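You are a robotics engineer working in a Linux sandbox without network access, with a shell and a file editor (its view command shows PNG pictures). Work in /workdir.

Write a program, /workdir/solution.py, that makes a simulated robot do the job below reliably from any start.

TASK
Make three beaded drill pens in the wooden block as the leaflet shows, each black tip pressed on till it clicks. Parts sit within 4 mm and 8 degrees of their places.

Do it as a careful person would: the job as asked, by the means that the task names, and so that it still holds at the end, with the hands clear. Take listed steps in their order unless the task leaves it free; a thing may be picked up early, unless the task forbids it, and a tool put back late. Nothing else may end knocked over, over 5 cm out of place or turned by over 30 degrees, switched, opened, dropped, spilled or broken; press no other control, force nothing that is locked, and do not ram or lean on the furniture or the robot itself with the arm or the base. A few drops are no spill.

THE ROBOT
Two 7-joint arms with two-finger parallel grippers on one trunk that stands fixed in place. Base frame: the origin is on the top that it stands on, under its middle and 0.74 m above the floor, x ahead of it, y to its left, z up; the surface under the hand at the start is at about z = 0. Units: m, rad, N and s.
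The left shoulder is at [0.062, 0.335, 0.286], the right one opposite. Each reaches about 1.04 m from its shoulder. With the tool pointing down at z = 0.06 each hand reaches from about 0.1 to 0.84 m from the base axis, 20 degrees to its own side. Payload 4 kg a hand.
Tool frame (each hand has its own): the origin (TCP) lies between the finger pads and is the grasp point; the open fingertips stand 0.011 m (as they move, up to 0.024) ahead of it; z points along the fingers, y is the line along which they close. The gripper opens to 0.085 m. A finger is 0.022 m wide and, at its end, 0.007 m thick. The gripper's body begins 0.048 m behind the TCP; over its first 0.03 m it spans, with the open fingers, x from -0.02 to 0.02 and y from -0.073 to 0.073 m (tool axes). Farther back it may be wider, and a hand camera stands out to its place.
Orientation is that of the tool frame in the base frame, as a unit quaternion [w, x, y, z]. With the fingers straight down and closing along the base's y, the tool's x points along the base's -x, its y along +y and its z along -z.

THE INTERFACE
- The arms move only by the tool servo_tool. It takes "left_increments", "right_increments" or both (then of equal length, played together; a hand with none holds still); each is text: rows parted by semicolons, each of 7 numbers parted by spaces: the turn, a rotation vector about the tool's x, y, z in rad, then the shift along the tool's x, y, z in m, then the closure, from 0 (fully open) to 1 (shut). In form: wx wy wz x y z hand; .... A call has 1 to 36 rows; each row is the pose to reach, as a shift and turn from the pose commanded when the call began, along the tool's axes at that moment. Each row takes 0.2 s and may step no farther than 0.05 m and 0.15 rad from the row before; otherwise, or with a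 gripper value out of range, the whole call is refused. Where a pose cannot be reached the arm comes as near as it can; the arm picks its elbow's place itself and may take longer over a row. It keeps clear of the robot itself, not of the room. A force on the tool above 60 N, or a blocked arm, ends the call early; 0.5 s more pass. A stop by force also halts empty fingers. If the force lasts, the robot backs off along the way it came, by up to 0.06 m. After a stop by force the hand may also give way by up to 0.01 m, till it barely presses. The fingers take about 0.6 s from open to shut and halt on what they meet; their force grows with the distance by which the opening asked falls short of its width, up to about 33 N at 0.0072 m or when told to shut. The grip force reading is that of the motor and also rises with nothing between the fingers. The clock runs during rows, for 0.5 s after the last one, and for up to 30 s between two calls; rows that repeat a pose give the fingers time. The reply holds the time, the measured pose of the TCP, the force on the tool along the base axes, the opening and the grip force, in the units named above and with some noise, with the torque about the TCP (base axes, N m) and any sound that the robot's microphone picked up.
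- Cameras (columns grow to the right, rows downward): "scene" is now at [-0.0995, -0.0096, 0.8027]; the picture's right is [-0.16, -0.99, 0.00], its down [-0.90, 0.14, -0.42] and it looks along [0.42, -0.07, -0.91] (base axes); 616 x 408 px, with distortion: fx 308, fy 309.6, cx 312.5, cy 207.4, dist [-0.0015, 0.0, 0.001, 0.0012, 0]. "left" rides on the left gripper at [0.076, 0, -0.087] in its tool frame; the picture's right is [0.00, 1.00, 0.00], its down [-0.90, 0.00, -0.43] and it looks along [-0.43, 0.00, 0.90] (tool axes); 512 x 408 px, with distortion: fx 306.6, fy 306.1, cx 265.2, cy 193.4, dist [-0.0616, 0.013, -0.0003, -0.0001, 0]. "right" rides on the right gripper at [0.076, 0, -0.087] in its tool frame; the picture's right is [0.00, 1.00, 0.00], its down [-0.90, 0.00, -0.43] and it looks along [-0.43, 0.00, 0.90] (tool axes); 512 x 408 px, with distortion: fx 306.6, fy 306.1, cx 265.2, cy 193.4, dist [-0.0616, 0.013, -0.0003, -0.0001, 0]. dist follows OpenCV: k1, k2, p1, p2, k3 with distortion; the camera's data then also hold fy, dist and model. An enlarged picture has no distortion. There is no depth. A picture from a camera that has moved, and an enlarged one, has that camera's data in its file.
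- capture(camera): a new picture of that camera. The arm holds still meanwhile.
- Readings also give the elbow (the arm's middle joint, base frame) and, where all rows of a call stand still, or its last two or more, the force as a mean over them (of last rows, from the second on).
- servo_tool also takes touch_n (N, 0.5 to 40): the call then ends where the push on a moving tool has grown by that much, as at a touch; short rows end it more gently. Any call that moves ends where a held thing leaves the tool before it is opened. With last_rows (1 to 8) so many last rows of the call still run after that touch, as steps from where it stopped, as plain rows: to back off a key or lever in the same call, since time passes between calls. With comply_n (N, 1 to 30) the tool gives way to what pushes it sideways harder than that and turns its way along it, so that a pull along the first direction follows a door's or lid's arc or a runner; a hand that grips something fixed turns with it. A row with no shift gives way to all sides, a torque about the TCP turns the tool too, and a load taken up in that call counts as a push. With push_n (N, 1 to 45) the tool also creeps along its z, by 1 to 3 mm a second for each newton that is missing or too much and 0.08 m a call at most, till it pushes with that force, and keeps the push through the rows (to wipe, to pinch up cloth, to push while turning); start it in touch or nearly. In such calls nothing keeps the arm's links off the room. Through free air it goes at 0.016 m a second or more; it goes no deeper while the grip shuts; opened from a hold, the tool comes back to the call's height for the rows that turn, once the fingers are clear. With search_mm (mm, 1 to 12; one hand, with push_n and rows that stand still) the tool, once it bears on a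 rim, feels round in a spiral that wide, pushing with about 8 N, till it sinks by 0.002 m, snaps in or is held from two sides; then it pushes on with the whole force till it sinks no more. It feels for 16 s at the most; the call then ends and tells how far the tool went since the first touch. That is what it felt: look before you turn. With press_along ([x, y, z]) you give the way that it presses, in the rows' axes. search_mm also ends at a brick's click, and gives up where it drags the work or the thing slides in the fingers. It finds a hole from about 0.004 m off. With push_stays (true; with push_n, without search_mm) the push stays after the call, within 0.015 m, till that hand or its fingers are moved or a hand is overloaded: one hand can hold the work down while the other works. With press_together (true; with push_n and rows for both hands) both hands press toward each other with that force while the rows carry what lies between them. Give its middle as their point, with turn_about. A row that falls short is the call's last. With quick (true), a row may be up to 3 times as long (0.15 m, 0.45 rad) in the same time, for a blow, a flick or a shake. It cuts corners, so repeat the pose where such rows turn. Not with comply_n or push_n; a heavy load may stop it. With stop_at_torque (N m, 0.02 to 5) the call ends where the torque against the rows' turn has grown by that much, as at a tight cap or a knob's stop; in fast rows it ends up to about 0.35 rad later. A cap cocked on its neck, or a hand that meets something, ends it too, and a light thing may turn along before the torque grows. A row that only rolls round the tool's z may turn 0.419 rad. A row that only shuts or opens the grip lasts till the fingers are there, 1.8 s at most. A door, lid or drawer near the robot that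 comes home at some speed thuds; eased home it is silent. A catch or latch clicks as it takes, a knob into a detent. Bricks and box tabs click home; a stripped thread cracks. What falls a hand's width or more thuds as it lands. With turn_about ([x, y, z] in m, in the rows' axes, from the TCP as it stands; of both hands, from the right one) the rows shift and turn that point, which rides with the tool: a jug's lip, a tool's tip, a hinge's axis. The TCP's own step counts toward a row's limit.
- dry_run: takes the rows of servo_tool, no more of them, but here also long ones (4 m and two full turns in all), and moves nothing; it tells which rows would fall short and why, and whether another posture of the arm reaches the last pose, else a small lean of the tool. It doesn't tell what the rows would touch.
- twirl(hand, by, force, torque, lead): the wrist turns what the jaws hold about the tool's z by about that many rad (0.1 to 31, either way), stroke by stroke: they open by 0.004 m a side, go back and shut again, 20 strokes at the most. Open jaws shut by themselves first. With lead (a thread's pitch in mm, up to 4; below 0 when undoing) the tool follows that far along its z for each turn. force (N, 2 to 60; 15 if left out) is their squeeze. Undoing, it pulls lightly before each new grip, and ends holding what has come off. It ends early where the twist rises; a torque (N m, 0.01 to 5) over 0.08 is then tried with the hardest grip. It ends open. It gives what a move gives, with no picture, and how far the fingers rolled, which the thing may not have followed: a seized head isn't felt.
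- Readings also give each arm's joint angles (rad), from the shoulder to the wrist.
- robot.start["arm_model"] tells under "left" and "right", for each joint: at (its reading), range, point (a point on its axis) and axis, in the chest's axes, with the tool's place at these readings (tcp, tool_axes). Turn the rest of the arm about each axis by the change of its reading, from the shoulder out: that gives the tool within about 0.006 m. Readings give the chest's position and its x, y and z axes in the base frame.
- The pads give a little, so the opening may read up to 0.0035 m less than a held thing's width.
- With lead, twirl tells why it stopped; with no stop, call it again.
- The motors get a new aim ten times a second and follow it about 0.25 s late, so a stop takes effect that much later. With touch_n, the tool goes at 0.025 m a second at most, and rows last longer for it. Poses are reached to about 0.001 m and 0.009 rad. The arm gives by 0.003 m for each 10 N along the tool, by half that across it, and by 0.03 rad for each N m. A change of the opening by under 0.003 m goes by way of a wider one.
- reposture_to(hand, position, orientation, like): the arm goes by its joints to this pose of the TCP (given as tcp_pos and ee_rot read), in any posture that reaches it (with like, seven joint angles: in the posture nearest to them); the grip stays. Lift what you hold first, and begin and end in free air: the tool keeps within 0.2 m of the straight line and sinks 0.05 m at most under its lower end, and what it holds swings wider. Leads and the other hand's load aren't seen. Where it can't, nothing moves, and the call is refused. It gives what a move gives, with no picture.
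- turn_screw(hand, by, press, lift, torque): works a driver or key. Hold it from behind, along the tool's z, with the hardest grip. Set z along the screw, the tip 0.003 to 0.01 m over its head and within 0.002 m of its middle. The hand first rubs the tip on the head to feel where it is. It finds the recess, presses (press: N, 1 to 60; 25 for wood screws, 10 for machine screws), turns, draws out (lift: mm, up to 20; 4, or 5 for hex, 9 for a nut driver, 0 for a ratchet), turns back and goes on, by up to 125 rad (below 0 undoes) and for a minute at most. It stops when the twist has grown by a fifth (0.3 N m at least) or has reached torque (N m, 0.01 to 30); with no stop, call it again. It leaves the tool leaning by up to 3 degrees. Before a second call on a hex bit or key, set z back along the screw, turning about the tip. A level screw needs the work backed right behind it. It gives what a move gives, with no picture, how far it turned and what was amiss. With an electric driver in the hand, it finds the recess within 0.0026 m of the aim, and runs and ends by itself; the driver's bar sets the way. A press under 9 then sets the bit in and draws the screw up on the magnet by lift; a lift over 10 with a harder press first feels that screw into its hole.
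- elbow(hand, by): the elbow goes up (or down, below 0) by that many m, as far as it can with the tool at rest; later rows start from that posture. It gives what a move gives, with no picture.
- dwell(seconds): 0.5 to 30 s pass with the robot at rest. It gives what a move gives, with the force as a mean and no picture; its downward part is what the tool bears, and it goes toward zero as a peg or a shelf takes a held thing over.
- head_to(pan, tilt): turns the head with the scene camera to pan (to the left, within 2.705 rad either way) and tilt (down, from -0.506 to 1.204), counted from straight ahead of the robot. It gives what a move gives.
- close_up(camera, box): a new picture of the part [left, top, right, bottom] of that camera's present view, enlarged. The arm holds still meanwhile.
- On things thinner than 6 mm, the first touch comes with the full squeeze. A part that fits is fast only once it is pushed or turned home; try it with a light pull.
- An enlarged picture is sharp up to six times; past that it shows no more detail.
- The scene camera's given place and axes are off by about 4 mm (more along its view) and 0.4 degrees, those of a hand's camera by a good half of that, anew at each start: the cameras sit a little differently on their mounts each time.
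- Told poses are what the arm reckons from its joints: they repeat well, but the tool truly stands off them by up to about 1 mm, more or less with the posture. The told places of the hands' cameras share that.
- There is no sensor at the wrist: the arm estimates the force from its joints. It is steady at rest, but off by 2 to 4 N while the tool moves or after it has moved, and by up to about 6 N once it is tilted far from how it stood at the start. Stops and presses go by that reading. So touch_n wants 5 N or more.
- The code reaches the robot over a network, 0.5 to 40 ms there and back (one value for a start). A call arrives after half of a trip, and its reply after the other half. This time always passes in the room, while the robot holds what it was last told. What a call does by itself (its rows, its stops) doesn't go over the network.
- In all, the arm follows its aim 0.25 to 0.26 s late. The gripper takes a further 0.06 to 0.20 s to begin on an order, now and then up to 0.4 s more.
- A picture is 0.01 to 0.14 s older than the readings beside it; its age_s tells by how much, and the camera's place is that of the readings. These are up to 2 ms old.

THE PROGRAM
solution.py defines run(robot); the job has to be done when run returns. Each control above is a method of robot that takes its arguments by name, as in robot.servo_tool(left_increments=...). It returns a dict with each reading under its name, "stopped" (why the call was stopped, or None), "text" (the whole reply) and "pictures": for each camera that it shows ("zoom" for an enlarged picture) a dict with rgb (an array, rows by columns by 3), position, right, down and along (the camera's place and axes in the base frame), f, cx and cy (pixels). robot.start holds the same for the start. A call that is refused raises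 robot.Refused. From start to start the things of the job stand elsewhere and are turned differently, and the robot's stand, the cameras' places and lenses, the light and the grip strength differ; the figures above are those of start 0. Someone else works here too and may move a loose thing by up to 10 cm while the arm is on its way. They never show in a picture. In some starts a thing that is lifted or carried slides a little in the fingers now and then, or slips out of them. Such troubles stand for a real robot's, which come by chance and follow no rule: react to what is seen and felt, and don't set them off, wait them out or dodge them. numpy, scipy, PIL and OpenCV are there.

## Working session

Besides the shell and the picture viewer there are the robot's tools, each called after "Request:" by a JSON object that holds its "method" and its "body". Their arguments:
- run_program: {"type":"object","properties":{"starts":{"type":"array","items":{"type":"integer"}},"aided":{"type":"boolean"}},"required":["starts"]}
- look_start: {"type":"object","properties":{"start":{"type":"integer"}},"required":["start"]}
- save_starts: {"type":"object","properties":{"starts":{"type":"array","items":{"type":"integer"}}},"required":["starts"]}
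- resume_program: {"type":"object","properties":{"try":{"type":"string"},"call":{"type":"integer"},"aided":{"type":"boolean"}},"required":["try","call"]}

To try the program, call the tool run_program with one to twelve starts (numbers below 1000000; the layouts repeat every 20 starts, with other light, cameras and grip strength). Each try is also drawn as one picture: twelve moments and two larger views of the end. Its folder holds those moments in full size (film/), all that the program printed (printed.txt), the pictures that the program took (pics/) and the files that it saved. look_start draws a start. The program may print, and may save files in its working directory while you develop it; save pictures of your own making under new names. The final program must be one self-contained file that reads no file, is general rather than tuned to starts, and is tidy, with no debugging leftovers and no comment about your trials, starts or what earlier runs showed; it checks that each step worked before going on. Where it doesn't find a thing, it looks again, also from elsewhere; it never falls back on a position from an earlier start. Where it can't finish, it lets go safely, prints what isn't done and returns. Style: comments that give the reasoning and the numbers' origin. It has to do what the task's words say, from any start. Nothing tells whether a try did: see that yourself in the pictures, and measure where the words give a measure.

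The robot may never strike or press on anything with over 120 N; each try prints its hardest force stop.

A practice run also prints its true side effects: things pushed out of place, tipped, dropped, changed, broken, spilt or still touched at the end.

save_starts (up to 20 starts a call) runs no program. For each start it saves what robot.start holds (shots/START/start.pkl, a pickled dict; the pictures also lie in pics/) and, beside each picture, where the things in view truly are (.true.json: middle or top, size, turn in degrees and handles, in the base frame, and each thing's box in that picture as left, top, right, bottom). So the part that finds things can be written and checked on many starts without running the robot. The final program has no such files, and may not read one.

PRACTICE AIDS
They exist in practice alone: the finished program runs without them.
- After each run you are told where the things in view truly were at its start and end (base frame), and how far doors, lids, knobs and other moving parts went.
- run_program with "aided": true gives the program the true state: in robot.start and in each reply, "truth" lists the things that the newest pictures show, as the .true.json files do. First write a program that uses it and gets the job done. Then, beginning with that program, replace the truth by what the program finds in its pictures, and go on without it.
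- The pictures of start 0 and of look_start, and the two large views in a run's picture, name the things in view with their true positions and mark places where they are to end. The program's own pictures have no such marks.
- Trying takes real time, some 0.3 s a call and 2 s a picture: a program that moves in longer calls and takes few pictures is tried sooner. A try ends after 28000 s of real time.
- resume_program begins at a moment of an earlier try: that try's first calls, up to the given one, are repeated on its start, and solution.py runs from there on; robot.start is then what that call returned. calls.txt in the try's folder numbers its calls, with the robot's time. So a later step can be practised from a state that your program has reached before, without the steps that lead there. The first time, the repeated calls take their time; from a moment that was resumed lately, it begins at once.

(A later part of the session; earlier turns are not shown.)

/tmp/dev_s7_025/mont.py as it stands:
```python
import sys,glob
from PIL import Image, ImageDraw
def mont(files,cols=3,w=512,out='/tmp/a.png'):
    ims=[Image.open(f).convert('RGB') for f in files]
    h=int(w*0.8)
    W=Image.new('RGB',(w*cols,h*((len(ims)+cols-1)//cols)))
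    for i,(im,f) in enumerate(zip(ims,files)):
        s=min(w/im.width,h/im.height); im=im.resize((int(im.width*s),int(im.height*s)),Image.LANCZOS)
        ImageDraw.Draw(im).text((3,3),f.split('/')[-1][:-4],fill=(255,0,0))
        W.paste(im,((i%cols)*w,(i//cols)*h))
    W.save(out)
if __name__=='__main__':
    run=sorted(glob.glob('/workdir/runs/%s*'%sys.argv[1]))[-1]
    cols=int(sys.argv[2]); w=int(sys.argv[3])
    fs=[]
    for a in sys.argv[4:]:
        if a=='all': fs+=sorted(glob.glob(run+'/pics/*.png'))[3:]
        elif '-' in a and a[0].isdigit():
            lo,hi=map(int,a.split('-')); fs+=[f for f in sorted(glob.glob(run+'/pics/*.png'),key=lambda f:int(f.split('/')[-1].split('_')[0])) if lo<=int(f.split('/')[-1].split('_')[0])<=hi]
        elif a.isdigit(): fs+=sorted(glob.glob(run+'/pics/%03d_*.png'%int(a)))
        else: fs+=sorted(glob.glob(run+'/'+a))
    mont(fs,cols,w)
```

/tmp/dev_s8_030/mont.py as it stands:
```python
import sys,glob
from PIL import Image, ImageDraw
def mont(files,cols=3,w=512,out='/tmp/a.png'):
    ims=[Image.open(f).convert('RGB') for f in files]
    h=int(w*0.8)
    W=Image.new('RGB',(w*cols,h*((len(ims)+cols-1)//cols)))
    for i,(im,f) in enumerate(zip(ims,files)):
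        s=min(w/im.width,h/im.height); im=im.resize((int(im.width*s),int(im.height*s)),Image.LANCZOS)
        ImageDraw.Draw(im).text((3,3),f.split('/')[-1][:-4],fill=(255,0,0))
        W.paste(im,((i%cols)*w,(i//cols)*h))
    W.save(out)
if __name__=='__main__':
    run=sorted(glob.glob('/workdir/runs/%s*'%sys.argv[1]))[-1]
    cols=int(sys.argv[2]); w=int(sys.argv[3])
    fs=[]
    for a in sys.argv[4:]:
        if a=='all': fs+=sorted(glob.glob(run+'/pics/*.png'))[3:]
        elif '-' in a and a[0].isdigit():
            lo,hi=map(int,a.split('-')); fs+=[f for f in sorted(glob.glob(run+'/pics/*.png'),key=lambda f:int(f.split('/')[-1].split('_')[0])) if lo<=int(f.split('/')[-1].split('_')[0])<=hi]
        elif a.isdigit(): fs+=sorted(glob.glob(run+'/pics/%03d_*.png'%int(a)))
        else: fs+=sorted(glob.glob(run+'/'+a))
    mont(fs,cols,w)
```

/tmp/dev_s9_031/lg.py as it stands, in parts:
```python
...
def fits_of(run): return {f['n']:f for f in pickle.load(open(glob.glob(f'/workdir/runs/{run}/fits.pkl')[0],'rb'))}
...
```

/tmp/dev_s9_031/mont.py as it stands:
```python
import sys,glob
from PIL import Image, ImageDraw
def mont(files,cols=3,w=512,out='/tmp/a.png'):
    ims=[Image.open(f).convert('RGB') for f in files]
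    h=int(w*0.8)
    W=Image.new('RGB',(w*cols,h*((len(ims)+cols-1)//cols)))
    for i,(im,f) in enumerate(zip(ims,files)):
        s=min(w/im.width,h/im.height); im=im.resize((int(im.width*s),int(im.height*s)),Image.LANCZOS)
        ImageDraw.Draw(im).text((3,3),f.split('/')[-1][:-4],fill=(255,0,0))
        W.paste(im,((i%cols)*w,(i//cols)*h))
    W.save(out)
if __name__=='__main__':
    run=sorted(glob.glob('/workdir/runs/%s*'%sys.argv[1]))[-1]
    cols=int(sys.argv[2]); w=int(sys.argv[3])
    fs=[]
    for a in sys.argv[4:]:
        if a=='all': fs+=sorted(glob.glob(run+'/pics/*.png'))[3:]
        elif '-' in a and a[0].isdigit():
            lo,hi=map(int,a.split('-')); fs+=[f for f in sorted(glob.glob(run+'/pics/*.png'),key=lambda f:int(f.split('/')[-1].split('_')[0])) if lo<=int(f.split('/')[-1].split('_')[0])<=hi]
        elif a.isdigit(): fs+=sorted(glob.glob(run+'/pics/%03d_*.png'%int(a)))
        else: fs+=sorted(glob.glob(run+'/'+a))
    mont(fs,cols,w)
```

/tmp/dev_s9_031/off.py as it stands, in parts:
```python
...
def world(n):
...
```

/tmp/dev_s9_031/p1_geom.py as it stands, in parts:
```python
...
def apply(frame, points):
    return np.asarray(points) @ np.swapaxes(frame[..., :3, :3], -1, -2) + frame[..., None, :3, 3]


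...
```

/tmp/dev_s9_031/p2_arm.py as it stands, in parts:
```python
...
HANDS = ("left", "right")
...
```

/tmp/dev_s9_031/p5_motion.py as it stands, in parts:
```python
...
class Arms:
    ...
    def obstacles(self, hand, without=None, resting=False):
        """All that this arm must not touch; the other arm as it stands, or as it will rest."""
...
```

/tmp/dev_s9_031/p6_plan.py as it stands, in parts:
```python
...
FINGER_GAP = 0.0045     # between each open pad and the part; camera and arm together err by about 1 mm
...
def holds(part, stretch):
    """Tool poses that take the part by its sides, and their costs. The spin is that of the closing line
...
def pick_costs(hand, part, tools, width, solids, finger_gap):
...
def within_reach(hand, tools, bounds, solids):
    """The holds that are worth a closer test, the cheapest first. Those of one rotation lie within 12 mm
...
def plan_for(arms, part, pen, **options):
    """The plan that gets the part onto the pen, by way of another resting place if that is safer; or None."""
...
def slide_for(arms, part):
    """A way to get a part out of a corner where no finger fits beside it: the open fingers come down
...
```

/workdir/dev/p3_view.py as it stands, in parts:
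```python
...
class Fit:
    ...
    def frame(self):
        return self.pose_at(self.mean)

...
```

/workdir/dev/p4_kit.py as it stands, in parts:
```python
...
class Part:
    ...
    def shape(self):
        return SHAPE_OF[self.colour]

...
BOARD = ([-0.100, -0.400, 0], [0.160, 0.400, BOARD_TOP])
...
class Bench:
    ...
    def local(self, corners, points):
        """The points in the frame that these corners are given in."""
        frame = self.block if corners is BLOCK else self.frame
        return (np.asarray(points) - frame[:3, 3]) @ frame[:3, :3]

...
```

```bash
cd /workdir && cat dev/p5_motion.py; cat dev/off.py; cat /tmp/u8.py
```

```text
# ------------------------------------------------------------------------------------------------
# Moving the arms
# ------------------------------------------------------------------------------------------------

class Trouble(Exception):
    """A step didn't work. The job lets go of what it holds, looks again and has another try."""


class Hopeless(Trouble):
    """No other try can help."""


# A row may step 0.05 m and 0.15 rad; a call may have 36 rows.
ROW_STEP, ROW_TURN, CALL_ROWS = 0.046, 0.138, 36
# What was planned has to stay possible when the true poses differ from the planned ones by this much.
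SLACK = 0.0012
RANDOM = np.random.default_rng(0)
ARM_EXCESS = 0.019      # with their berth, the arm's spheres are so much thicker than its links
# Resting places, their y counted from the block: high enough for the other arm to work below and to
# leave the head's view free. The right one is as far out as the wall beside the table lets it be.
REST = {"left": pose([0.33, 0.55, 0.36], tool_rotation(0)), "right": pose([0.38, -0.455, 0.42], tool_rotation(0))}


def room_at(hand, tools, joints, spheres, solids, enough):
    """The clearance of the hand, and that of the arm, at each of these poses."""
    elbow, wrist, _ = forward(hand, joints)
    return np.array([clearance(placed(spheres, tools), solids, enough),
                     clearance(arm_spheres(hand, elbow, wrist), solids, enough)])


def arc(hand, start, goal):
    """The tool's path if the joints turn evenly. It goes round the arm's own column and takes the wrist
    the way round that its range allows."""
    ends = inverse(hand, np.array([start, goal]))[0]
    path = forward(hand, np.linspace(*ends, 200))[2]
    distance, angle = gap(path[1:], path[:-1])
    effort = np.concatenate([[0], np.cumsum(np.maximum(distance / ROW_STEP, angle / ROW_TURN))])
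    shares = np.interp(np.linspace(0, effort[-1], int(effort[-1]) + 2)[1:], effort, np.linspace(0, 1, 200))
    return forward(hand, ends[0] + shares[:, None] * (ends[1] - ends[0]))[2]


def lifted(hand, tool, height, spheres, solids):
    """The pose raised to this height, or as far toward it as the arm can go. If the other arm hangs over
    the hand, it backs away from that arm as it rises."""
    rises, best = np.linspace(0, max(height - tool[2, 3], 0), 12), tool
    away = unit((tool[:3, 3] - SHOULDER[other(hand)]) * [1, 1, 0])
    for slant in (0, 0.3, 0.6, 1) if rises[-1] else ():
        poses = shifted(tool, np.outer(rises, Z + slant * away))
        room = clearance(placed(spheres, poses), solids)
        free = room > min(room[0], 0.001) - SLACK + np.minimum(0.15 * slant * rises, 0.012)
        top = poses[max(np.logical_and.accumulate(free & (inverse(hand, poses)[1] > -0.05)).sum() - 1, 0)]
        best = top if top[2, 3] > best[2, 3] else best
        if free.all():
            break
    return best


def route(hand, start, goal, spheres, solids, least=0.3):
    """Rows that go up, across and down, at the lowest height that leaves room. The arm follows late and so
    cuts corners: the middle of a long way should have 18 mm more than its ends. None if no height leaves
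    the least share of that."""
    best = None
    for height in (0, 0.07, 0.10, 0.14, 0.18, 0.22, 0.27, 0.33, 0.40):
        first, last = (lifted(hand, end, height, spheres, solids) for end in (start, goal))
        across = arc(hand, first, last)
        corners = [start, first, *across, last, goal]
        legs = [straight(a, b, 0.014) for a, b in zip(corners, corners[1:])]
        fine = np.concatenate(legs)
        away = np.minimum(gap(fine, start)[0], np.linalg.norm((fine - goal)[:, :2, 3], axis=-1))
        by_hand, by_arm = room_at(hand, fine, inverse(hand, fine)[0], spheres, solids, 0.02) + SLACK
        share = min((by_hand / (0.0005 + np.minimum(0.2 * away, 0.018)))[len(legs[0]):].min(),
                    1 + by_arm.min() / ARM_EXCESS)
        if share > least:
            up, down = (list(straight(a, b, 0.035)) * bool(gap(a, b)[0]) for a, b in ((start, first), (last, goal)))
            best, least = np.array([*up, *across, *down]), share + 0.1
        if share > 1:
            break
    return best


def joint_route(hand, start, goal, spheres, solids):
    """Postures from start to goal between which the joints may turn evenly; None if none are found. If the
    direct way is barred, postures drawn at random are linked to each end, till one of them links to both."""
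    def room(course):
        by_hand, by_arm = room_at(hand, forward(hand, course)[2], course, spheres, solids, 0.012)
        return np.minimum(by_hand, by_arm + ARM_EXCESS)

    def free(a, b):
        """The arm's model errs by 5 mm or so. Twice that is kept, but for less near an end that has less."""
        course = np.linspace(a, b, int(np.abs(b - a).max() / 0.02) + 2)
        wanted = (at_ends - SLACK + 0.03 * np.abs(course[:, None] - ends).max(-1)).min(-1)
        return np.all(room(course) > np.minimum(wanted, 0.010))

    ends, trees = np.array([start, goal]), ([[start]], [[goal]])
    at_ends = room(ends)
    if free(start, goal):
        return ends
    for spread in np.linspace(0.1, 0.6, 500):
        via = start + RANDOM.random() * (goal - start) + spread * RANDOM.standard_normal(7) * [1, 0.5, 0, 1, 1, 1, 2]
        if np.all(np.abs(via) < JOINT_LIMIT - JOINT_SPARE) and min(via[3], via[5]) > 0.4:
            nearest = [min(tree, key=lambda way: np.abs(way[-1] - via).max()) for tree in trees]
            links = [(tree, way) for tree, way in zip(trees, nearest) if free(way[-1], via)]
            if len(links) == 2:
                return np.array([*nearest[0], via, *nearest[1][::-1]])
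            for tree, way in links:
                tree.append(way + [via])
    return None


class Arms:
    """The robot's readings, and moves that keep clear of the bench."""

    def __init__(self, robot):
        self.robot, self.reply, self.bench = robot, robot.start, None
        self.asked = {hand: FULL_OPENING for hand in HANDS}
        self.rest_poses = {hand: self.tool(hand) for hand in HANDS}
        self.load = None        # the part that is held,
        self.holder = None      # the hand that holds it,
        self.hold = None        # and its pose in that tool's frame
        self.clicks = 0

    def call(self, control, **arguments):
        try:
            reply = getattr(self.robot, control)(**arguments)
        except self.robot.Refused as refusal:
            raise Trouble(f"{control} was refused: {refusal}") from None
        self.clicks += any(word in str(reply.get("heard")) for word in ("snap", "click"))
        if "left_tcp_pos" in reply:
            self.reply = reply
        return reply

    def tool(self, hand):
        w, x, y, z = self.reply[hand + "_ee_rot"]
        return pose(self.reply[hand + "_tcp_pos"], Rotation.from_quat([x, y, z, w]).as_matrix())

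    def joints(self, hand):
        return np.array(self.reply[hand + "_joint angles"])

    def opening(self, hand):
        return self.reply[hand + "_gripper_width"]

    def grips(self, hand):
        """Whether something keeps the fingers from shutting as far as they were asked to."""
        return self.opening(hand) > max(self.asked[hand], 0) + 0.0015

    def force(self, hand):
        return np.array(self.reply[hand + "_wrist_force"])

    def rows(self, hand, path):
        steps = np.linalg.inv(self.tool(hand)) @ path
        closure = np.clip(1 - self.asked[hand] / FULL_OPENING, 0, 1)
        table = np.column_stack([Rotation.from_matrix(steps[:, :3, :3]).as_rotvec(), steps[:, :3, 3],
                                 np.full(len(steps), closure)])
        return {hand + "_increments": ";".join(" ".join(f"{v:.5f}" for v in row) for row in table)}

    def play(self, hand, path, **options):
        """Run through the poses; tell why the robot stopped early, if it did."""
        for piece in np.array_split(path, -(-len(path) // CALL_ROWS)) if len(path) else ():
            if gap(self.tool(hand), piece[0])[0] > 0.0495 or gap(self.tool(hand), piece[0])[1] > 0.1485:
                return "the arm fell short"
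            reply = self.call("servo_tool", **self.rows(hand, piece), **options)
            if reply["stopped"]:
                return reply["stopped"]
        return None

    def line(self, hand, goal, step=0.02, **options):
        return self.play(hand, straight(self.tool(hand), goal, step), **options)

    def settle(self, hand, goal):
        """A long move ends up to 2 mm short. A short one makes that up, and brings the arm to rest."""
        for _ in range(3):
            self.line(hand, goal)
            distance, angle = gap(self.tool(hand), goal)
            if distance < 0.0003 and angle < 0.005:
                break

    def set_opening(self, hand, opening):
        """One row that only works the fingers lasts till they are there."""
        self.asked[hand] = opening
        self.call("servo_tool", **{hand + "_increments":
                                   f"0 0 0 0 0 0 {np.clip(1 - opening / FULL_OPENING, 0, 1):.4f}"})

    def holds(self, hand):
        return self.load is not None and self.holder == hand

    def load_frame(self):
        return self.tool(self.holder) @ self.hold

    def obstacles(self, hand, without=None, resting=False):
        """All that this arm must not touch; the other arm as it stands, or as it will rest."""
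        idle, solids = other(hand), TRUNK + (self.bench.solids(without) if self.bench else [])
        if self.holds(idle):
            solids += self.load.shape.solids(self.load_frame())
        elif resting and not self.rests(idle):
            return solids + arm_solids(idle, inverse(idle, self.rest_poses[idle])[0])
        return solids + arm_solids(idle, self.joints(idle), self.opening(idle))

    def outline(self, hand):
        if self.holds(hand):
            return np.vstack([hand_spheres(self.opening(hand)), self.load.shape.spheres(self.hold)])
        return hand_spheres(self.asked[hand])

    def has_way(self, hand, goal, opening):
        """Whether the empty hand has a plain way there, from where it is or from its resting place."""
        spheres, solids = hand_spheres(opening), self.obstacles(hand, resting=True)
        return any(route(hand, start, goal, spheres, solids) is not None
                   for start in (self.tool(hand), self.rest_poses[hand]))

    def suits_rows(self, hand, path):
        """Rows are quick, but let the elbow wander. Tell whether it stays near its place and clear of
        things along this path, and whether the robot agrees that every row can be reached."""
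        course = follow(hand, self.joints(hand), path)
        elbows, wrists, _ = forward(hand, course)
        return (np.linalg.norm(elbows[-1] - forward(hand, inverse(hand, path[-1])[0])[0]) < 0.10
                and np.all(np.abs(course) < JOINT_LIMIT - 0.02)
                and clearance(arm_spheres(hand, elbows, wrists), self.obstacles(hand)).min() > 0
                and "fall short" not in self.call(
                    "dry_run", **self.rows(hand, path[::-1][::-(-len(path) // CALL_ROWS)][::-1]))["text"])

    def reposture(self, hand, goal):
        """Go there by the joints, which also rights the elbow; tell why the robot stopped, if it did. It turns
        them evenly only while the tool stays near the straight line, so the way is cut into short hops."""
        way = joint_route(hand, self.joints(hand), inverse(hand, goal)[0], self.outline(hand), self.obstacles(hand))
        if way is None:
            return "there is no free way"
        for a, b in zip(way, way[1:]):
            for joints in np.linspace(a, b, int(np.abs(b - a).max() / 0.8) + 2)[1:]:
                tool = forward(hand, joints)[2]
                reply = self.call("reposture_to", hand=hand, position=tool[:3, 3].tolist(), like=joints.tolist(),
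                                  orientation=Rotation.from_matrix(tool[:3, :3]).as_quat()[[3, 0, 1, 2]].tolist())
                if reply["stopped"]:
                    return reply["stopped"]
        return None

    def travel(self, hand, goal):
        """Move through free air: by rows if there is a roomy way that suits them, else up, across by the
        joints, and down."""
        spheres, solids = self.outline(hand), self.obstacles(hand)
        path = route(hand, self.tool(hand), goal, spheres, solids, 0.6)
        if path is not None and self.suits_rows(hand, path):
            stopped = self.play(hand, path)
        else:
            first, last = (lifted(hand, end, 0.22, spheres, solids) for end in (self.tool(hand), goal))
            stopped = self.line(hand, first, 0.035) or self.reposture(hand, last) or self.line(hand, goal, 0.035)
        distance, angle = gap(self.tool(hand), goal)
        if stopped or distance > 0.01 or angle > 0.05:
            raise Trouble(f"the {hand} arm didn't arrive: {stopped or 'it fell short'}")

    def rests(self, hand):
        return gap(self.tool(hand), self.rest_poses[hand])[0] < 0.02

    def rest(self, hand):
        if not self.rests(hand):
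            self.travel(hand, self.rest_poses[hand])

    def rest_both(self):
        """The higher hand first: it may stand in the other's way."""
        for hand in sorted(HANDS, key=lambda hand: -self.tool(hand)[2, 3]):
            self.rest(hand)

    def bring(self, hand, goal, opening):
        """Take an empty hand there. The other arm rests meanwhile, unless it holds a part up to be seen."""
        if not self.holds(other(hand)):
            self.rest(other(hand))
        self.asked[hand] = opening
        self.travel(hand, goal)
        if abs(self.opening(hand) - opening) > 0.0015:
            self.set_opening(hand, opening)
        self.settle(hand, goal)
# offline stand-in for the robot, to exercise the planner on the true layouts
exec(open('/workdir/dev/lg.py').read())
class Fake:
    Refused=KeyError
    def __init__(s,n): s.start=pickle.load(open(f'/workdir/shots/{n}/start.pkl','rb'))
def setq(arms,h,T):
    r=dict(arms.reply); r[h+'_tcp_pos']=T[:3,3]; r[h+'_ee_rot']=Rotation.from_matrix(T[:3,:3]).as_quat()[[3,0,1,2]]; r[h+'_joint angles']=inverse(h,T)[0]; arms.reply=r
def truth_parts(things):
    out=[]
    for t in things:
        c=t['name'].split()[0]
        if c not in SHAPE_OF or 'tilt' not in t: continue
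        if c=='silver': R=frame_along(-X,Z) if t['tilt']>45 else np.eye(3)
        elif t['tilt'] in (0,180): R=turn(Z,np.radians(t['yaw']+90*(c=='black')))
        else:
            a=np.radians(min(t['tilt'],180-t['tilt'])); R=frame_along(np.sin(a)*(Y if c=='lilac' and a<1.4 else X)+np.cos(a)*Z,Z)@turn(Z,SHAPE_OF[c].period/2)
        out.append(Part(c,pose(t['centre'],R)))
    return out
def world(n):
    things=json.load(open(f'/workdir/shots/{n}/pics/000_scene.true.json'))['things']
    b=things[0]['centre']; F=pose([b[0]+0.029,b[1]-0.280,0])
    arms=Arms(Fake(n)); fb=find_block(View(arms.reply['pictures']['scene']),BENCH_MODEL); fl=find_leaflet(View(arms.reply['pictures']['scene']),fb.frame)
    if gap(fb.frame,F)[0]>0.012 or fl.score<0.4: print('!! bench',fb.score,(fb.frame-F)[:3,3],fl.score)
    arms.bench=Bench(F,F,F@np.linalg.inv(fb.frame)@fl.frame,truth_parts(things))
    for c,f in pickle.load(open('/workdir/dev/odd.pkl','rb')).get(n,[]):
        arms.bench.loose=[p for p in arms.bench.loose if gap(p.frame,f)[0]>0.01]+[Part(c,f)]
    arms.rest_poses={h:shifted(REST[h],F[1,3]*Y) for h in HANDS}
    for h in HANDS: setq(arms,h,arms.rest_poses[h])
    return arms
exec(open('/workdir/dev/off.py').read())
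M={m['n']:m for m in pickle.load(open('runs/031_start41/moves.pkl','rb'))}
F=fits_of('031_start41'); f=F[35]
arms=world(1); m=M[224]; arms.reply=dict(arms.reply,**m)
b=arms.bench; print(b.frame[:3,3],f['bench'][:3,3]); b.frame=b.block=f['bench']; b.pens=[[Part(c,fr) for c,fr in p] for p in f['pens']]
b.loose=[p for p in b.loose if p.colour not in('silver','lilac')]
hand='left'; hold=m['hold']; print(hold,arms.tool(hand),arms.tool('right'),arms.rests('right'))
for n in range(215,225):
    if n in M: print(n,M[n]['hand'],np.round(M[n]['left_tcp_pos'],4),M[n]['left_ee_rot'],M[n]['left_gripper_width'])
goal=Goal(GRIP,b.seat(2,GRIP),2); solids=arms.obstacles(hand)
tools,costs,j=placings(hand,goal,hold,0.018,solids,SLACK); print(len(tools),np.isfinite(costs).sum(), np.degrees(tilt_of(goal.spots@np.linalg.inv(hold))).round())
t=goal.spots@np.linalg.inv(hold); print((t[:, 2, :3] @ unit(0.02 * Z - CAMERA_AT))[[0,-1]])
print(inverse(hand,tools)[1].round(2))
g=Goal(GRIP,standing_spots(b,Part('lilac',np.eye(4)))+lying_spots(b,Part('lilac',np.eye(4))))
tools,costs,j=placings(hand,g,hold,0.0172,solids,SLACK); print(len(tools),np.isfinite(costs).sum())
```

```bash
cd /workdir && cat dev/p7_find.py; cat dev/lg.py; grep -n "TROUBLE\|inspect" runs/034_start102/trace.txt | tail -32 | cut -c1-200
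```

```text
# ------------------------------------------------------------------------------------------------
# Finding things in pictures
# ------------------------------------------------------------------------------------------------

# How each colour shows: its red, green and blue as shares of the strongest of the three, and the tone
# of that one against the floor's. These are medians over pictures from all three cameras.
LOOKS = {"silver": (1, 0.90, 0.78, -0.21), "lilac": (1, 0.78, 0.89, -0.40), "red": (1, 0.32, 0.30, -0.11),
         "green": (0.50, 1, 0.47, -0.32), "purple": (0.87, 0.50, 1, -0.40), "orange": (1, 0.53, 0.21, 0.04),
         "teal": (0.41, 1, 0.93, -0.24), "pink": (1, 0.54, 0.66, 0.06), "yellow": (1, 0.81, 0.19, 0.06),
         "blue": (0.40, 0.57, 1, -0.26), "white": (1, 0.96, 0.88, 0.12), "black": (1, 0.90, 0.80, -1.10)}
BOARD_LOOK = np.array([1, 0.84, 0.605])
COARSE = (0.003, 0.0015, 0.0007)                 # blurs for pictures with a pixel or two to the mm
FINE = (0.003, 0.0015, 0.0007, 0.0004, 0.0002)   # and for enlarged ones with eight or so
MEASURED = 1.0                                   # the score given to a part after a close look
STANDING, LEANING = np.pi / 2, 0.6               # slopes of a part's axis


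def best_matches(view, frames, points, bright):
    """The few frames under which the picture is most nearly bright and dark at the points as told."""
    agreement = []
    for some in np.array_split(frames, 50):     # to save memory
        seen = view.tones_at(apply(some, points)).mean(-1)
        agreement.extend(unit(seen - seen.mean(-1, keepdims=True)) @ (bright - bright.mean()))
    return frames[np.argsort(agreement)[:-9:-1]]


def find_block(view, model):
    """The dark block on its pale board, anywhere within the arms' reach."""
    x, y = grid((-0.09, 0.15, 0.012), (-0.13, 0.135, 0.012))
    beyond = np.maximum(np.abs(x + 0.012) - 0.040, np.abs(y) - 0.105)
    points = np.column_stack([x, y, np.where(beyond > 0, BOARD_TOP, BLOCK_TOP)])
    keep = (beyond < -0.004) | (beyond > np.where(x > 0, 0.025, 0.008))     # the block hides what is behind it
    x, y, yaw = grid((0.15, 0.52, 0.012), (-0.3, 0.3, 0.012), (-0.32, 0.33, 0.08))
    frames = best_matches(view, pose(np.column_stack([x, y, 0 * x]), turn(Z, yaw)), points[keep], beyond[keep] > 0)
    return best_fit([Fit(model, frame, [0.008, 0.008, 0, 0, 0, 0.04]) for frame in frames],
                    [view], (0.012, 0.006, 0.003))


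def find_leaflet(view, bench_frame):
    """The white sheet with its dark panel, behind the board."""
    y, z = grid((-0.24, 0.25, 0.02), (-0.025, 0.11, 0.014))
    within = [(y < left) & (y > right) & (z > bottom) & (z < top) for left, right, bottom, top in (SHEET, PANEL)]
    points, shades = np.column_stack([0 * y, y, z]), np.select(within[::-1], [0, 1], 0.7)
    x, y, yaw = grid((0.16, 0.36, 0.012), (-0.3, 0.3, 0.012), (-0.32, 0.33, 0.08))
    frames = bench_frame @ pose(np.column_stack([x, y, 0 * x]), turn(Z, yaw) @ turn(Y, LEAFLET_LEAN))
    return best_fit([Fit(LEAFLET_MODEL, frame, [0.008, 0.008, 0, 0, 0.01, 0.04])
                     for frame in best_matches(view, frames, points, shades)], [view], (0.012, 0.006, 0.003))


def floors(bench, view, point):
    """The places on the line of sight through the point where a small part could rest, each with the
    height of its floor. Near an edge there are two."""
    places, covered = [], False
    for corners in (BLOCK, BOARD, TABLE):
        place = view.level_with(point, corners[1][2] + 0.008)
        if bench.over(corners, place, 0.012) and not covered:
            places.append((place, corners[1][2]))
        covered = covered or bench.over(corners, place, -0.012)
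    return places


class RestingFit(Fit):
    """One picture hardly tells how far off a part is; that it touches its floor does. So every pose is
    moved along the line of sight till it does."""

    def __init__(self, shape, eye, floor, *arguments):
        super().__init__(shape.model, *arguments)
        self.corners, self.eye, self.floor = shape.corners, eye, floor

    def pose_at(self, offset):
        frame = super().pose_at(offset)
        sight = frame[:3, 3] - self.eye
        return shifted(frame, sight * (self.floor - apply(frame, self.corners)[:, 2].min()) / sight[2])


def slopes_of(shape):
    """How steeply a resting part's axis may rise, the commonest way first. A lying barrel sags from its
    collar toward its rod; any part may lean on an edge, a tip with either end."""
    if shape is BARREL:
        return -0.06, 0.15, -0.25
    return (STANDING, 0, LEANING, -LEANING) if shape is TIP else (STANDING, 0, LEANING)


def resting_fits(shape, view, point, floor, slope):
    """Guesses for a part that rests on this floor where the point shows, its axis at about this slope."""
    centre, support = view.level_with(point, floor + shape.width / 2), (shape, view.position, floor)
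    if slope == STANDING:
        return [RestingFit(*support, pose(centre, turn(Z, yaw)), [0.003, 0.003, 0, 0, 0, 0.2 * bool(shape.period)])
                for yaw in np.arange(0, shape.period or 0.1, 0.4)]
    # A bead lies on a flat, and a tip with its blade any way up. What shows of a barrel is its body.
    rolls, rolling = ((0, 0.8, 1.6, 2.4), 0.3) if shape is TIP else ((shape.period / 2,), 0.1 * (slope > 0))
    step, ahead, lengthwise = (0.26, 0.018, 0.012) if shape is BARREL else (0.52, 0, 0.16 * shape.length)
    spread = [0.002, 0.003, lengthwise, step / 2, 0.03 + 0.35 * abs(slope), rolling]
    fits = []
    for bearing in np.arange(0, np.pi if shape.reversible and not slope else 6.2, step):
        axes = turn(Z, bearing) @ turn(Y, -slope) @ frame_along(X, Z)
        fits += [RestingFit(*support, pose(centre + ahead * axes[:, 2], axes @ turn(Z, roll)), spread, axes)
                 for roll in rolls]
    return fits


def misfit(colour, tones, floor_tones, shaded=False):
    """How far these tones are from the colour's, in units of their usual scatter. Gloss makes a strong
    colour paler or deeper and lends black the hue of its floor. Only greys differ by brightness, and
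    they too only where the hand doesn't shade them."""
    middle, look = np.median(tones, axis=0), np.array(LOOKS[colour])
    error = np.append(np.exp(middle - middle.max()), middle.max() - floor_tones.max()) - look
    paler = np.append(1 - look[:3], 0)
    error -= 0.55 * paler * (error @ paler) / max(paler @ paler, 0.25)
    scatter = np.array([0.075, 0.06, 0.085, 0.2 if colour in ("silver", "white", "black") and not shaded else 0.5])
    return np.linalg.norm(error / scatter) / (1.6 if colour == "black" else 1)


def colour_misfit(view, part):
    """The same for what the picture shows within the part's outline."""
    corners = max(part.shape.pieces, key=len) * 0.85
    outline = cv2.convexHull(np.rint(view.project(apply(part.frame, corners))).astype(np.int32))
    within = cv2.fillConvexPoly(np.zeros(view.size[::-1], np.uint8), outline, 1) > 0
    around = part.position + 0.02 * turn(view.frame[:3, 2], np.arange(0, 6.2, 0.2)) @ view.frame[:3, 0]
    floor_tones = np.median(view.tones_at(around[None])[0], axis=0)
    return misfit(part.colour, view.tones[within], floor_tones, view.is_close) if within.any() else np.inf


def table_scale(view):
    return view.scale(view.level_with(view.position + view.ray(view.size / 2), 0))


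def blobs(view):
    """Spots of about a bead's size that are more colourful, brighter or darker than what is round them:
    how marked each is, a point on the line of sight to it, the tones in its middle and those round it."""
    scale = table_scale(view)
    floor = np.log(cv2.medianBlur(view.rgb, int(0.025 * scale) * 2 + 1).astype(np.float32) + 12)
    change = cv2.GaussianBlur(view.tones, (0, 0), 1) - floor
    grey = change.mean(-1)
    near, reach = int(0.003 * scale) + 1, np.ones((int(0.008 * scale) * 2 + 1,) * 2, np.uint8)
    for contrast in (3 * np.linalg.norm(change - grey[..., None], axis=-1), 2 * grey, -0.7 * grey):
        smooth = cv2.GaussianBlur(contrast.clip(0, 2), (0, 0), 0.0055 * scale)
        # The lesser of the two curvatures: a spot falls off every way, an edge or a seam only one way.
        xx, yy, xy = (cv2.Sobel(smooth, -1, *order, scale=(0.0055 * scale) ** 2 / 4)
                      for order in ((2, 0), (0, 2), (1, 1)))
        marked = cv2.GaussianBlur(-(xx + yy) - np.hypot(xx - yy, 2 * xy), (0, 0), 1)
        for row, column in np.argwhere((marked == cv2.dilate(marked, reach)) & (marked > 0.04)):
            if view.inside(np.array([column, row]), 0.014 * scale):
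                tones = view.tones[row - near:row + near + 1, column - near:column + near + 1].reshape(-1, 3)
                yield marked[row, column], view, view.position + view.ray([column, row]), tones, floor[row, column]


def polished(fit, shape, view, cover):
    """A part that is wrongly turned about its axis still matches most of its edges. So such rivals get a
    second chance against a close look's best fit."""
    rivals = [fit.rival(fit.frame @ pose(rotation=turn(Z, spin))) for spin in np.arange(0, shape.period or 0.1, 0.2)]
    best = best_fit(rivals, [view], FINE[2:], cover)
    return best if best.score > fit.score + 0.02 else fit


def is_sunk(bench, part):
    """Whether the part would be where the board, the block, a rail or a pen is."""
    points = apply(part.frame, part.shape.model.points[::7])
    depths = [np.minimum(bench.local(corners, points) - corners[0] + Z, corners[1] - bench.local(corners, points))
              for corners in (BOARD, BLOCK, *RACK_BOXES[:2])]
    return np.min(depths, axis=-1).max() > 0.003 or any(
        np.linalg.norm((pen[0].position - part.position)[:2]) < 0.010 for pen in bench.pens if pen)


def judged(view, bench, colour, fits, blurs, cover=(), draws=150):
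    """The best of the guesses, as a part. Its score is that of its edges, less for a wrong colour, for an
    impossible place, and for being mostly hidden: a few edges match easily by chance."""
    fit = best_fit(fits, [view], blurs, cover, draws)
    if view.is_close:
        fit = polished(fit, SHAPE_OF[colour], view, cover)
    part = Part(colour, fit.frame)
    shown, whole = (len(fit.model.seen(fit.frame, view, things)[0]) for things in (cover, ()))
    part.score = (fit.score * min(2 * shown / max(whole, 1), 1) - 0.02 * colour_misfit(view, part) ** 2
                  - 0.4 * fit.score * is_sunk(bench, part))
    return part


def identify(view, bench, colour, point, blurs, enough, cover=(), draws=150):
    """How a part of this colour would best explain what shows at the point. Rarer ways to rest are
    tried only while the commoner ones score less than enough."""
    best = Part(colour, pose(point), -np.inf)
    for slope in slopes_of(SHAPE_OF[colour]):
        for _, floor in floors(bench, view, point) if best.score < enough else ():
            fits = resting_fits(SHAPE_OF[colour], view, point, floor, slope)
            part = judged(view, bench, colour, fits, blurs, cover, draws)
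            part.score -= 0.03 * (0.1 < abs(slope) < STANDING)
            best = max(best, part, key=lambda part: part.score)
        if best.score < 0.05 and slope != STANDING:
            break
    return best


def covers(part, view, point, border):
    sight = view.position + np.outer(np.linalg.norm(part.position - view.position) + np.arange(-0.03, 0.03, 0.003),
                                     unit(point - view.position))
    return min(solid.distance(sight).min() for solid in part.shape.solids(part.frame)) <= border


def sightings(views, bench, blockers):
    """The loose parts that these pictures seem to show."""
    wanted, found = [colour for colour in LOOKS if bench.missing(colour)], []
    for slot in (bench.frame @ RACK).reshape(-1, 2, 4, 4) if "silver" in wanted else ():
        middle = slot[:, :3, 3].mean(0)
        view = min(views, key=lambda view: np.abs(view.project(middle) / view.size - 0.5).max())
        if view.inside(view.project(middle), 0.015 * view.scale(middle)):
            fits = [Fit(BARREL.model, way, [0.003, 0.001, 0.0005, 0, 0, 0.01]) for way in slot]
            part = judged(view, bench, "silver", fits, COARSE)
            part.score += 0.12      # two guesses match by chance far less than a free search does
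            found += [part] * bool(part.score > 0.39)
    if len(found) >= bench.missing("silver") > 0:
        wanted.remove("silver")
    markings = apply(bench.block, np.vstack([HOLES, DOTS]))
    for marked, view, point, tones, floor_tones in sorted((blob for view in views for blob in blobs(view)),
                                                          key=lambda blob: -blob[0]):
        places = floors(bench, view, point)
        if (not places or any(part.score > 0.33 and covers(part, view, point, 0.004) for part in found)
                or np.linalg.norm(markings - view.level_with(point, BLOCK_TOP), axis=-1).min() < 0.008
                or any(covers(part, view, point, 0.002) for part in sum(bench.pens, []))
                or hidden(view.position, places[0][0], blockers)):
            continue
        rivals = [identify(view, bench, colour, point, COARSE, 0.38) for colour in wanted
                  if misfit(colour, tones, floor_tones) < 2.8]
        if rivals:
            found.append(max(rivals, key=lambda part: part.score))
            found[-1].score -= max(0.15 - marked, 0)
    return found


def in_plain_view(views, points, blockers):
    return np.any([view.inside(view.project(points), 0.02 * table_scale(view)) & (view.depth(points) > 0)
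                   for view in views], axis=0) & ~hidden(views[0].position, points, blockers)


def notice(views, bench, blockers):
    """Bring the list of loose parts up to date with pictures from one place. Sure sightings are all
    kept, doubtful ones only while too few parts of their colour are known."""
    found = sightings(views, bench, blockers)
    for part in found:
        part.score -= 0.12 * sum(decoy.colour == part.colour and gap(decoy.frame, part.frame)[0] < 0.015
                                 for decoy in bench.decoys)
    found += [part for part in bench.loose
              if part.score >= MEASURED or not in_plain_view(views, part.position, blockers)]
    bench.loose, bench.doubts = [], []
    for part in sorted(found, key=lambda part: -part.score):
        lacking = sum(known.colour == part.colour for known in bench.loose) < bench.missing(part.colour)
        if part.score > 0.03 and all(gap(part.frame, known.frame)[0] > 0.013 for known in bench.loose + bench.doubts):
            (bench.loose if part.score > (0.27 if lacking else 0.42) else bench.doubts).append(part)
# helpers for logs that experiment runs saved
import pickle,glob,json,time,sys
for f in sorted(glob.glob('/workdir/dev/p[0-8]*.py')): exec(open(f).read())
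from PIL import Image
np.set_printoptions(precision=3, suppress=True, linewidth=170)
def log(r): return pickle.load(open((glob.glob(f'/workdir/runs/{r}/log.pkl') or sorted(glob.glob(f'/workdir/runs/{r}*/log.pkl')))[-1],'rb'))
def sheet(ims,cols=3,w=512,out='/tmp/a.png',tags=None):
    h=max(int(w*im.shape[0]/im.shape[1]) for im in ims); rows=-(-len(ims)//cols); W=np.zeros((rows*h,cols*w,3),np.uint8)
    for i,im in enumerate(ims):
        if im.ndim==2: im=np.dstack([im]*3)
        im=cv2.resize(np.ascontiguousarray(im).astype(np.uint8),(w,int(w*im.shape[0]/im.shape[1])),interpolation=cv2.INTER_AREA if w<im.shape[1] else cv2.INTER_CUBIC)
        if tags: cv2.putText(im,str(tags[i]),(3,13),0,0.45,(255,0,0),1)
        W[i//cols*h:i//cols*h+im.shape[0],i%cols*w:i%cols*w+w]=im
    Image.fromarray(W).save(out)
def overlay(view,items,cover=(),im=None,col=(0,255,0)):
    im=view.rgb.copy() if im is None else im
    for m,f in items:
        p,_,w=m.seen(f,view,cover)
        for u in view.project(p): cv2.circle(im,(int(round(u[0])),int(round(u[1]))),1,col,-1)
    return im
STARTS=(1,2,3,4,5,7,8,12,13,18)
CAL=pickle.load(open('/workdir/dev/cal.pkl','rb'))
def fits_of(run): return {f['n']:f for f in pickle.load(open(glob.glob(f'/workdir/runs/{run}/fits.pkl')[0],'rb'))}
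def view_of(f):
    told,frame,focal,centre,dist=f['cam']
    v=View(dict(rgb=cv2.imdecode(f['png'],1),right=told[:3,0],down=told[:3,1],along=told[:3,2],position=told[:3,3],f=focal[0],fy=focal[1],cx=centre[0],cy=centre[1],dist=dist)); v.frame=frame; return v
def pic(path):
    d=json.load(open(path[:-4]+'.json')); d['rgb']=np.array(Image.open(path).convert('RGB')); return d
519:1533.5    fit#200 inspect tip n=8 score 0.20 mm [ 6.5  2.6 -0. ] deg [-0.  -0.  -2.9]
520:1533.5    fit#201 inspect tip n=48 score 0.24 mm [-0.4  5.6  2.1] deg [36.7 -0.1 12.6]
521:1533.5    fit#202 inspect tip n=16 score 0.26 mm [ 0.5  0.6 -0.5] deg [ 2.6  0.2 25.5]
522:1533.5    fit#203 inspect tip n=48 score 0.32 mm [-2.   8.4 12.6] deg [-5.  -0.9 23.8]
523:1533.5    fit#204 inspect tip n=48 score 0.24 mm [-4.3  3.5  9.1] deg [-39.5  19.7   7.6]
524:1533.5    fit#205 inspect tip n=48 score 0.27 mm [-3.6  8.4  3.5] deg [-43.3  36.7  18.4]
525:1533.5    fit#206 inspect tip n=48 score 0.21 mm [ 0.5 11.7  7.9] deg [-37.8  14.  -25.3]
526:1533.5    fit#207 inspect tip n=16 score 0.35 mm [-0.4 -0.3  0.6] deg [8.6 7.8 7.7]
527:1533.5    fit#208 inspect tip n=48 score 0.29 mm [ 1.   6.4 13.5] deg [ 0.5 26.8 20. ]
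528:1533.5    fit#209 inspect tip n=16 score 0.35 mm [ 0.3 -0.2  0.7] deg [11.7  9.4 16.2]
530:1533.5 inspect False bla[420, -251, 16]L:0.05 slope 2 [11s cpu]
541:1602.3 inspect False bla[-123, 108, 7]L:0.47 slope 0 
548:1633.3    fit#212 inspect tip n=8 score 0.07 mm [-1.   0.1 -0. ] deg [0.  0.  4.3]
549:1633.3    fit#213 inspect tip n=48 score 0.06 mm [-0.1 -1.1  5.2] deg [22.7  0.4  1.9]
551:1633.3 inspect False bla[121, 25, 8]L:0.14 slope 4 
553:1640.2    fit#214 inspect tip n=8 score 0.07 mm [ 1.  -5.7  0. ] deg [ -0.   -0.  -13.3]
554:1640.2    fit#215 inspect tip n=16 score 0.10 mm [ 0.6 -5.5 -0. ] deg [-0.  -0.   1.6]
555:1640.2    fit#216 inspect tip n=48 score 0.19 mm [  4.9  -1.7 -11.7] deg [18.1 -0.1 -8.8]
556:1640.2    fit#217 inspect tip n=48 score 0.12 mm [1.8 1.6 0.3] deg [ 1.7  9.9 23. ]
557:1640.2    fit#218 inspect tip n=16 score 0.15 mm [-0.7 -0.3  4.7] deg [10.4 -5.9 10.3]
558:1640.2    fit#219 inspect tip n=48 score 0.17 mm [  0.4   1.2 -11.2] deg [-1.3 -2.5  1.8]
560:1640.2 inspect False bla[54, 40, 7]L:0.08 slope -2 [4s cpu]
603:1828.3 inspect False bla[-124, 104, 7]L:0.43 slope -0 
608:1849.6    fit#222 inspect tip n=8 score 0.25 mm [8.9 4.1 0. ] deg [-0.   0.  -4.9]
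609:1849.6    fit#223 inspect tip n=16 score 0.28 mm [-0.4  0.1 -0. ] deg [-0.   0.   3.1]
610:1849.6    fit#224 inspect tip n=8 score 0.22 mm [7.  5.3 0. ] deg [-0.   0.   4.9]
611:1849.6    fit#225 inspect tip n=16 score 0.26 mm [ 2.5 -1.4  0. ] deg [ 0.   0.  -3.9]
612:1849.6    fit#226 inspect tip n=48 score 0.45 mm [-1.7 -6.9 -4.9] deg [27.8  0.5  3.8]
613:1849.6    fit#227 inspect tip n=16 score 0.49 mm [-0.7  0.2  0.5] deg [-0.4 -0.5  3.1]
614:1849.6    fit#228 inspect tip n=48 score 0.71 mm [-1.6 -6.8 -5.7] deg [27.5 -0.3  3.1]
615:1849.6 inspect True bla[439, 38, 7]L:1.00 slope 0 [2s cpu]
619:1849.6 !! TROUBLE in reach_for - there is no room to take hold of the black tip (call 1340)
```

```bash
cd /workdir && cat > /tmp/v1.py <<'E'
exec(open('/workdir/dev/off.py').read())
for run,lay,n,colour,pen in (('034_start106',6,47,'red',0),('034_start102',2,228,'black',2)):
    F=fits_of(run); f=F[n]; print(f.keys())
    arms=world(lay); b=arms.bench
    b.frame=b.block=f['bench']; b.pens=[[Part(c,fr) for c,fr in p] for p in f['pens']]
    on=[p.colour for p in sum(b.pens,[])]
    b.loose=[p for p in b.loose if p.colour not in on and p.colour!=colour]
    part=Part(colour,f['frame']); b.loose.append(part)
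    print(run,'bench',b.frame[:3,3],'leaflet',b.leaflet[:3,3],b.leaflet[:3,:3].round(2).tolist(),'part',part.position,part.axis, 'local',b.local(BOARD,part.position))
    sp=apply(part.frame,part.shape.corners); print(' extent',sp.min(0),sp.max(0))
    t,c,k=holds(part,part.shape.stretches[0]); print(' holds',len(t))
    for hand in HANDS:
        solids=arms.obstacles(hand,part,resting=True)
        for fg in (FINGER_GAP,0.002):
            q=within_reach(hand,t,c,solids)
            costs,j=pick_costs(hand,part,t[q],part.shape.width,solids,fg); print('  ',hand,fg,len(q),np.isfinite(costs).sum())
            if np.isfinite(costs).any():
                i=q[np.argmin(costs+c[q])]; print('     best',(costs+c[q]).min(),t[i].round(2).tolist())
    t0=time.time(); print(' plan',plan_for(arms,part,pen),time.time()-t0); print(' slide',slide_for(arms,part))
E
OMP_NUM_THREADS=1 timeout 500 python /tmp/v1.py; python dev/mont.py 034_start102 2 700 'f228*' 'f097*'; ls runs/034_start102/film runs/034_start102/*.png
```

```text
dict_keys(['n', 'who', 'png', 'cam', 'shape', 'guess', 'frame', 'score', 'hand', 'tool', 'opening', 'hold', 'load', 'bench', 'pens', 'truth'])
034_start106 bench [ 0.265  0.145 -0.   ] leaflet [0.456 0.106 0.   ] [[0.85, 0.05, 0.53], [-0.04, 1.0, -0.03], [-0.53, 0.0, 0.85]] part [0.436 0.018 0.009] [ 0.071 -0.708  0.703] local [ 0.171 -0.127  0.01 ]
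 extent [0.427 0.008 0.   ] [0.444 0.027 0.018]
 holds 20682
   left 0.0045 10282 0
   left 0.002 10282 0
   right 0.0045 11799 0
   right 0.002 11799 0
 plan None 13.752985715866089
 slide None
dict_keys(['n', 'who', 'png', 'cam', 'shape', 'guess', 'frame', 'score', 'hand', 'tool', 'opening', 'hold', 'load', 'bench', 'pens', 'truth'])
034_start102 bench [ 0.267  0.147 -0.   ] leaflet [0.459 0.066 0.   ] [[0.85, 0.01, 0.53], [-0.01, 1.0, -0.01], [-0.53, -0.0, 0.85]] part [0.439 0.038 0.007] [-0.073 -0.997  0.008] local [ 0.171 -0.109  0.007]
 extent [0.432 0.027 0.   ] [0.446 0.05  0.014]
 holds 14364
   left 0.0045 8430 0
   left 0.002 8430 0
   right 0.0045 7895 0
   right 0.002 7895 0
 plan None 4.904001474380493
 slide None
runs/034_start102/film.png

runs/034_start102/film:
00_0s.png
01_88s.png
02_146s.png
03_286s.png
04_520s.png
05_679s.png
06_902s.png
07_1058s.png
08_1205s.png
09_1592s.png
10_1694s.png
11_1876s.png
```

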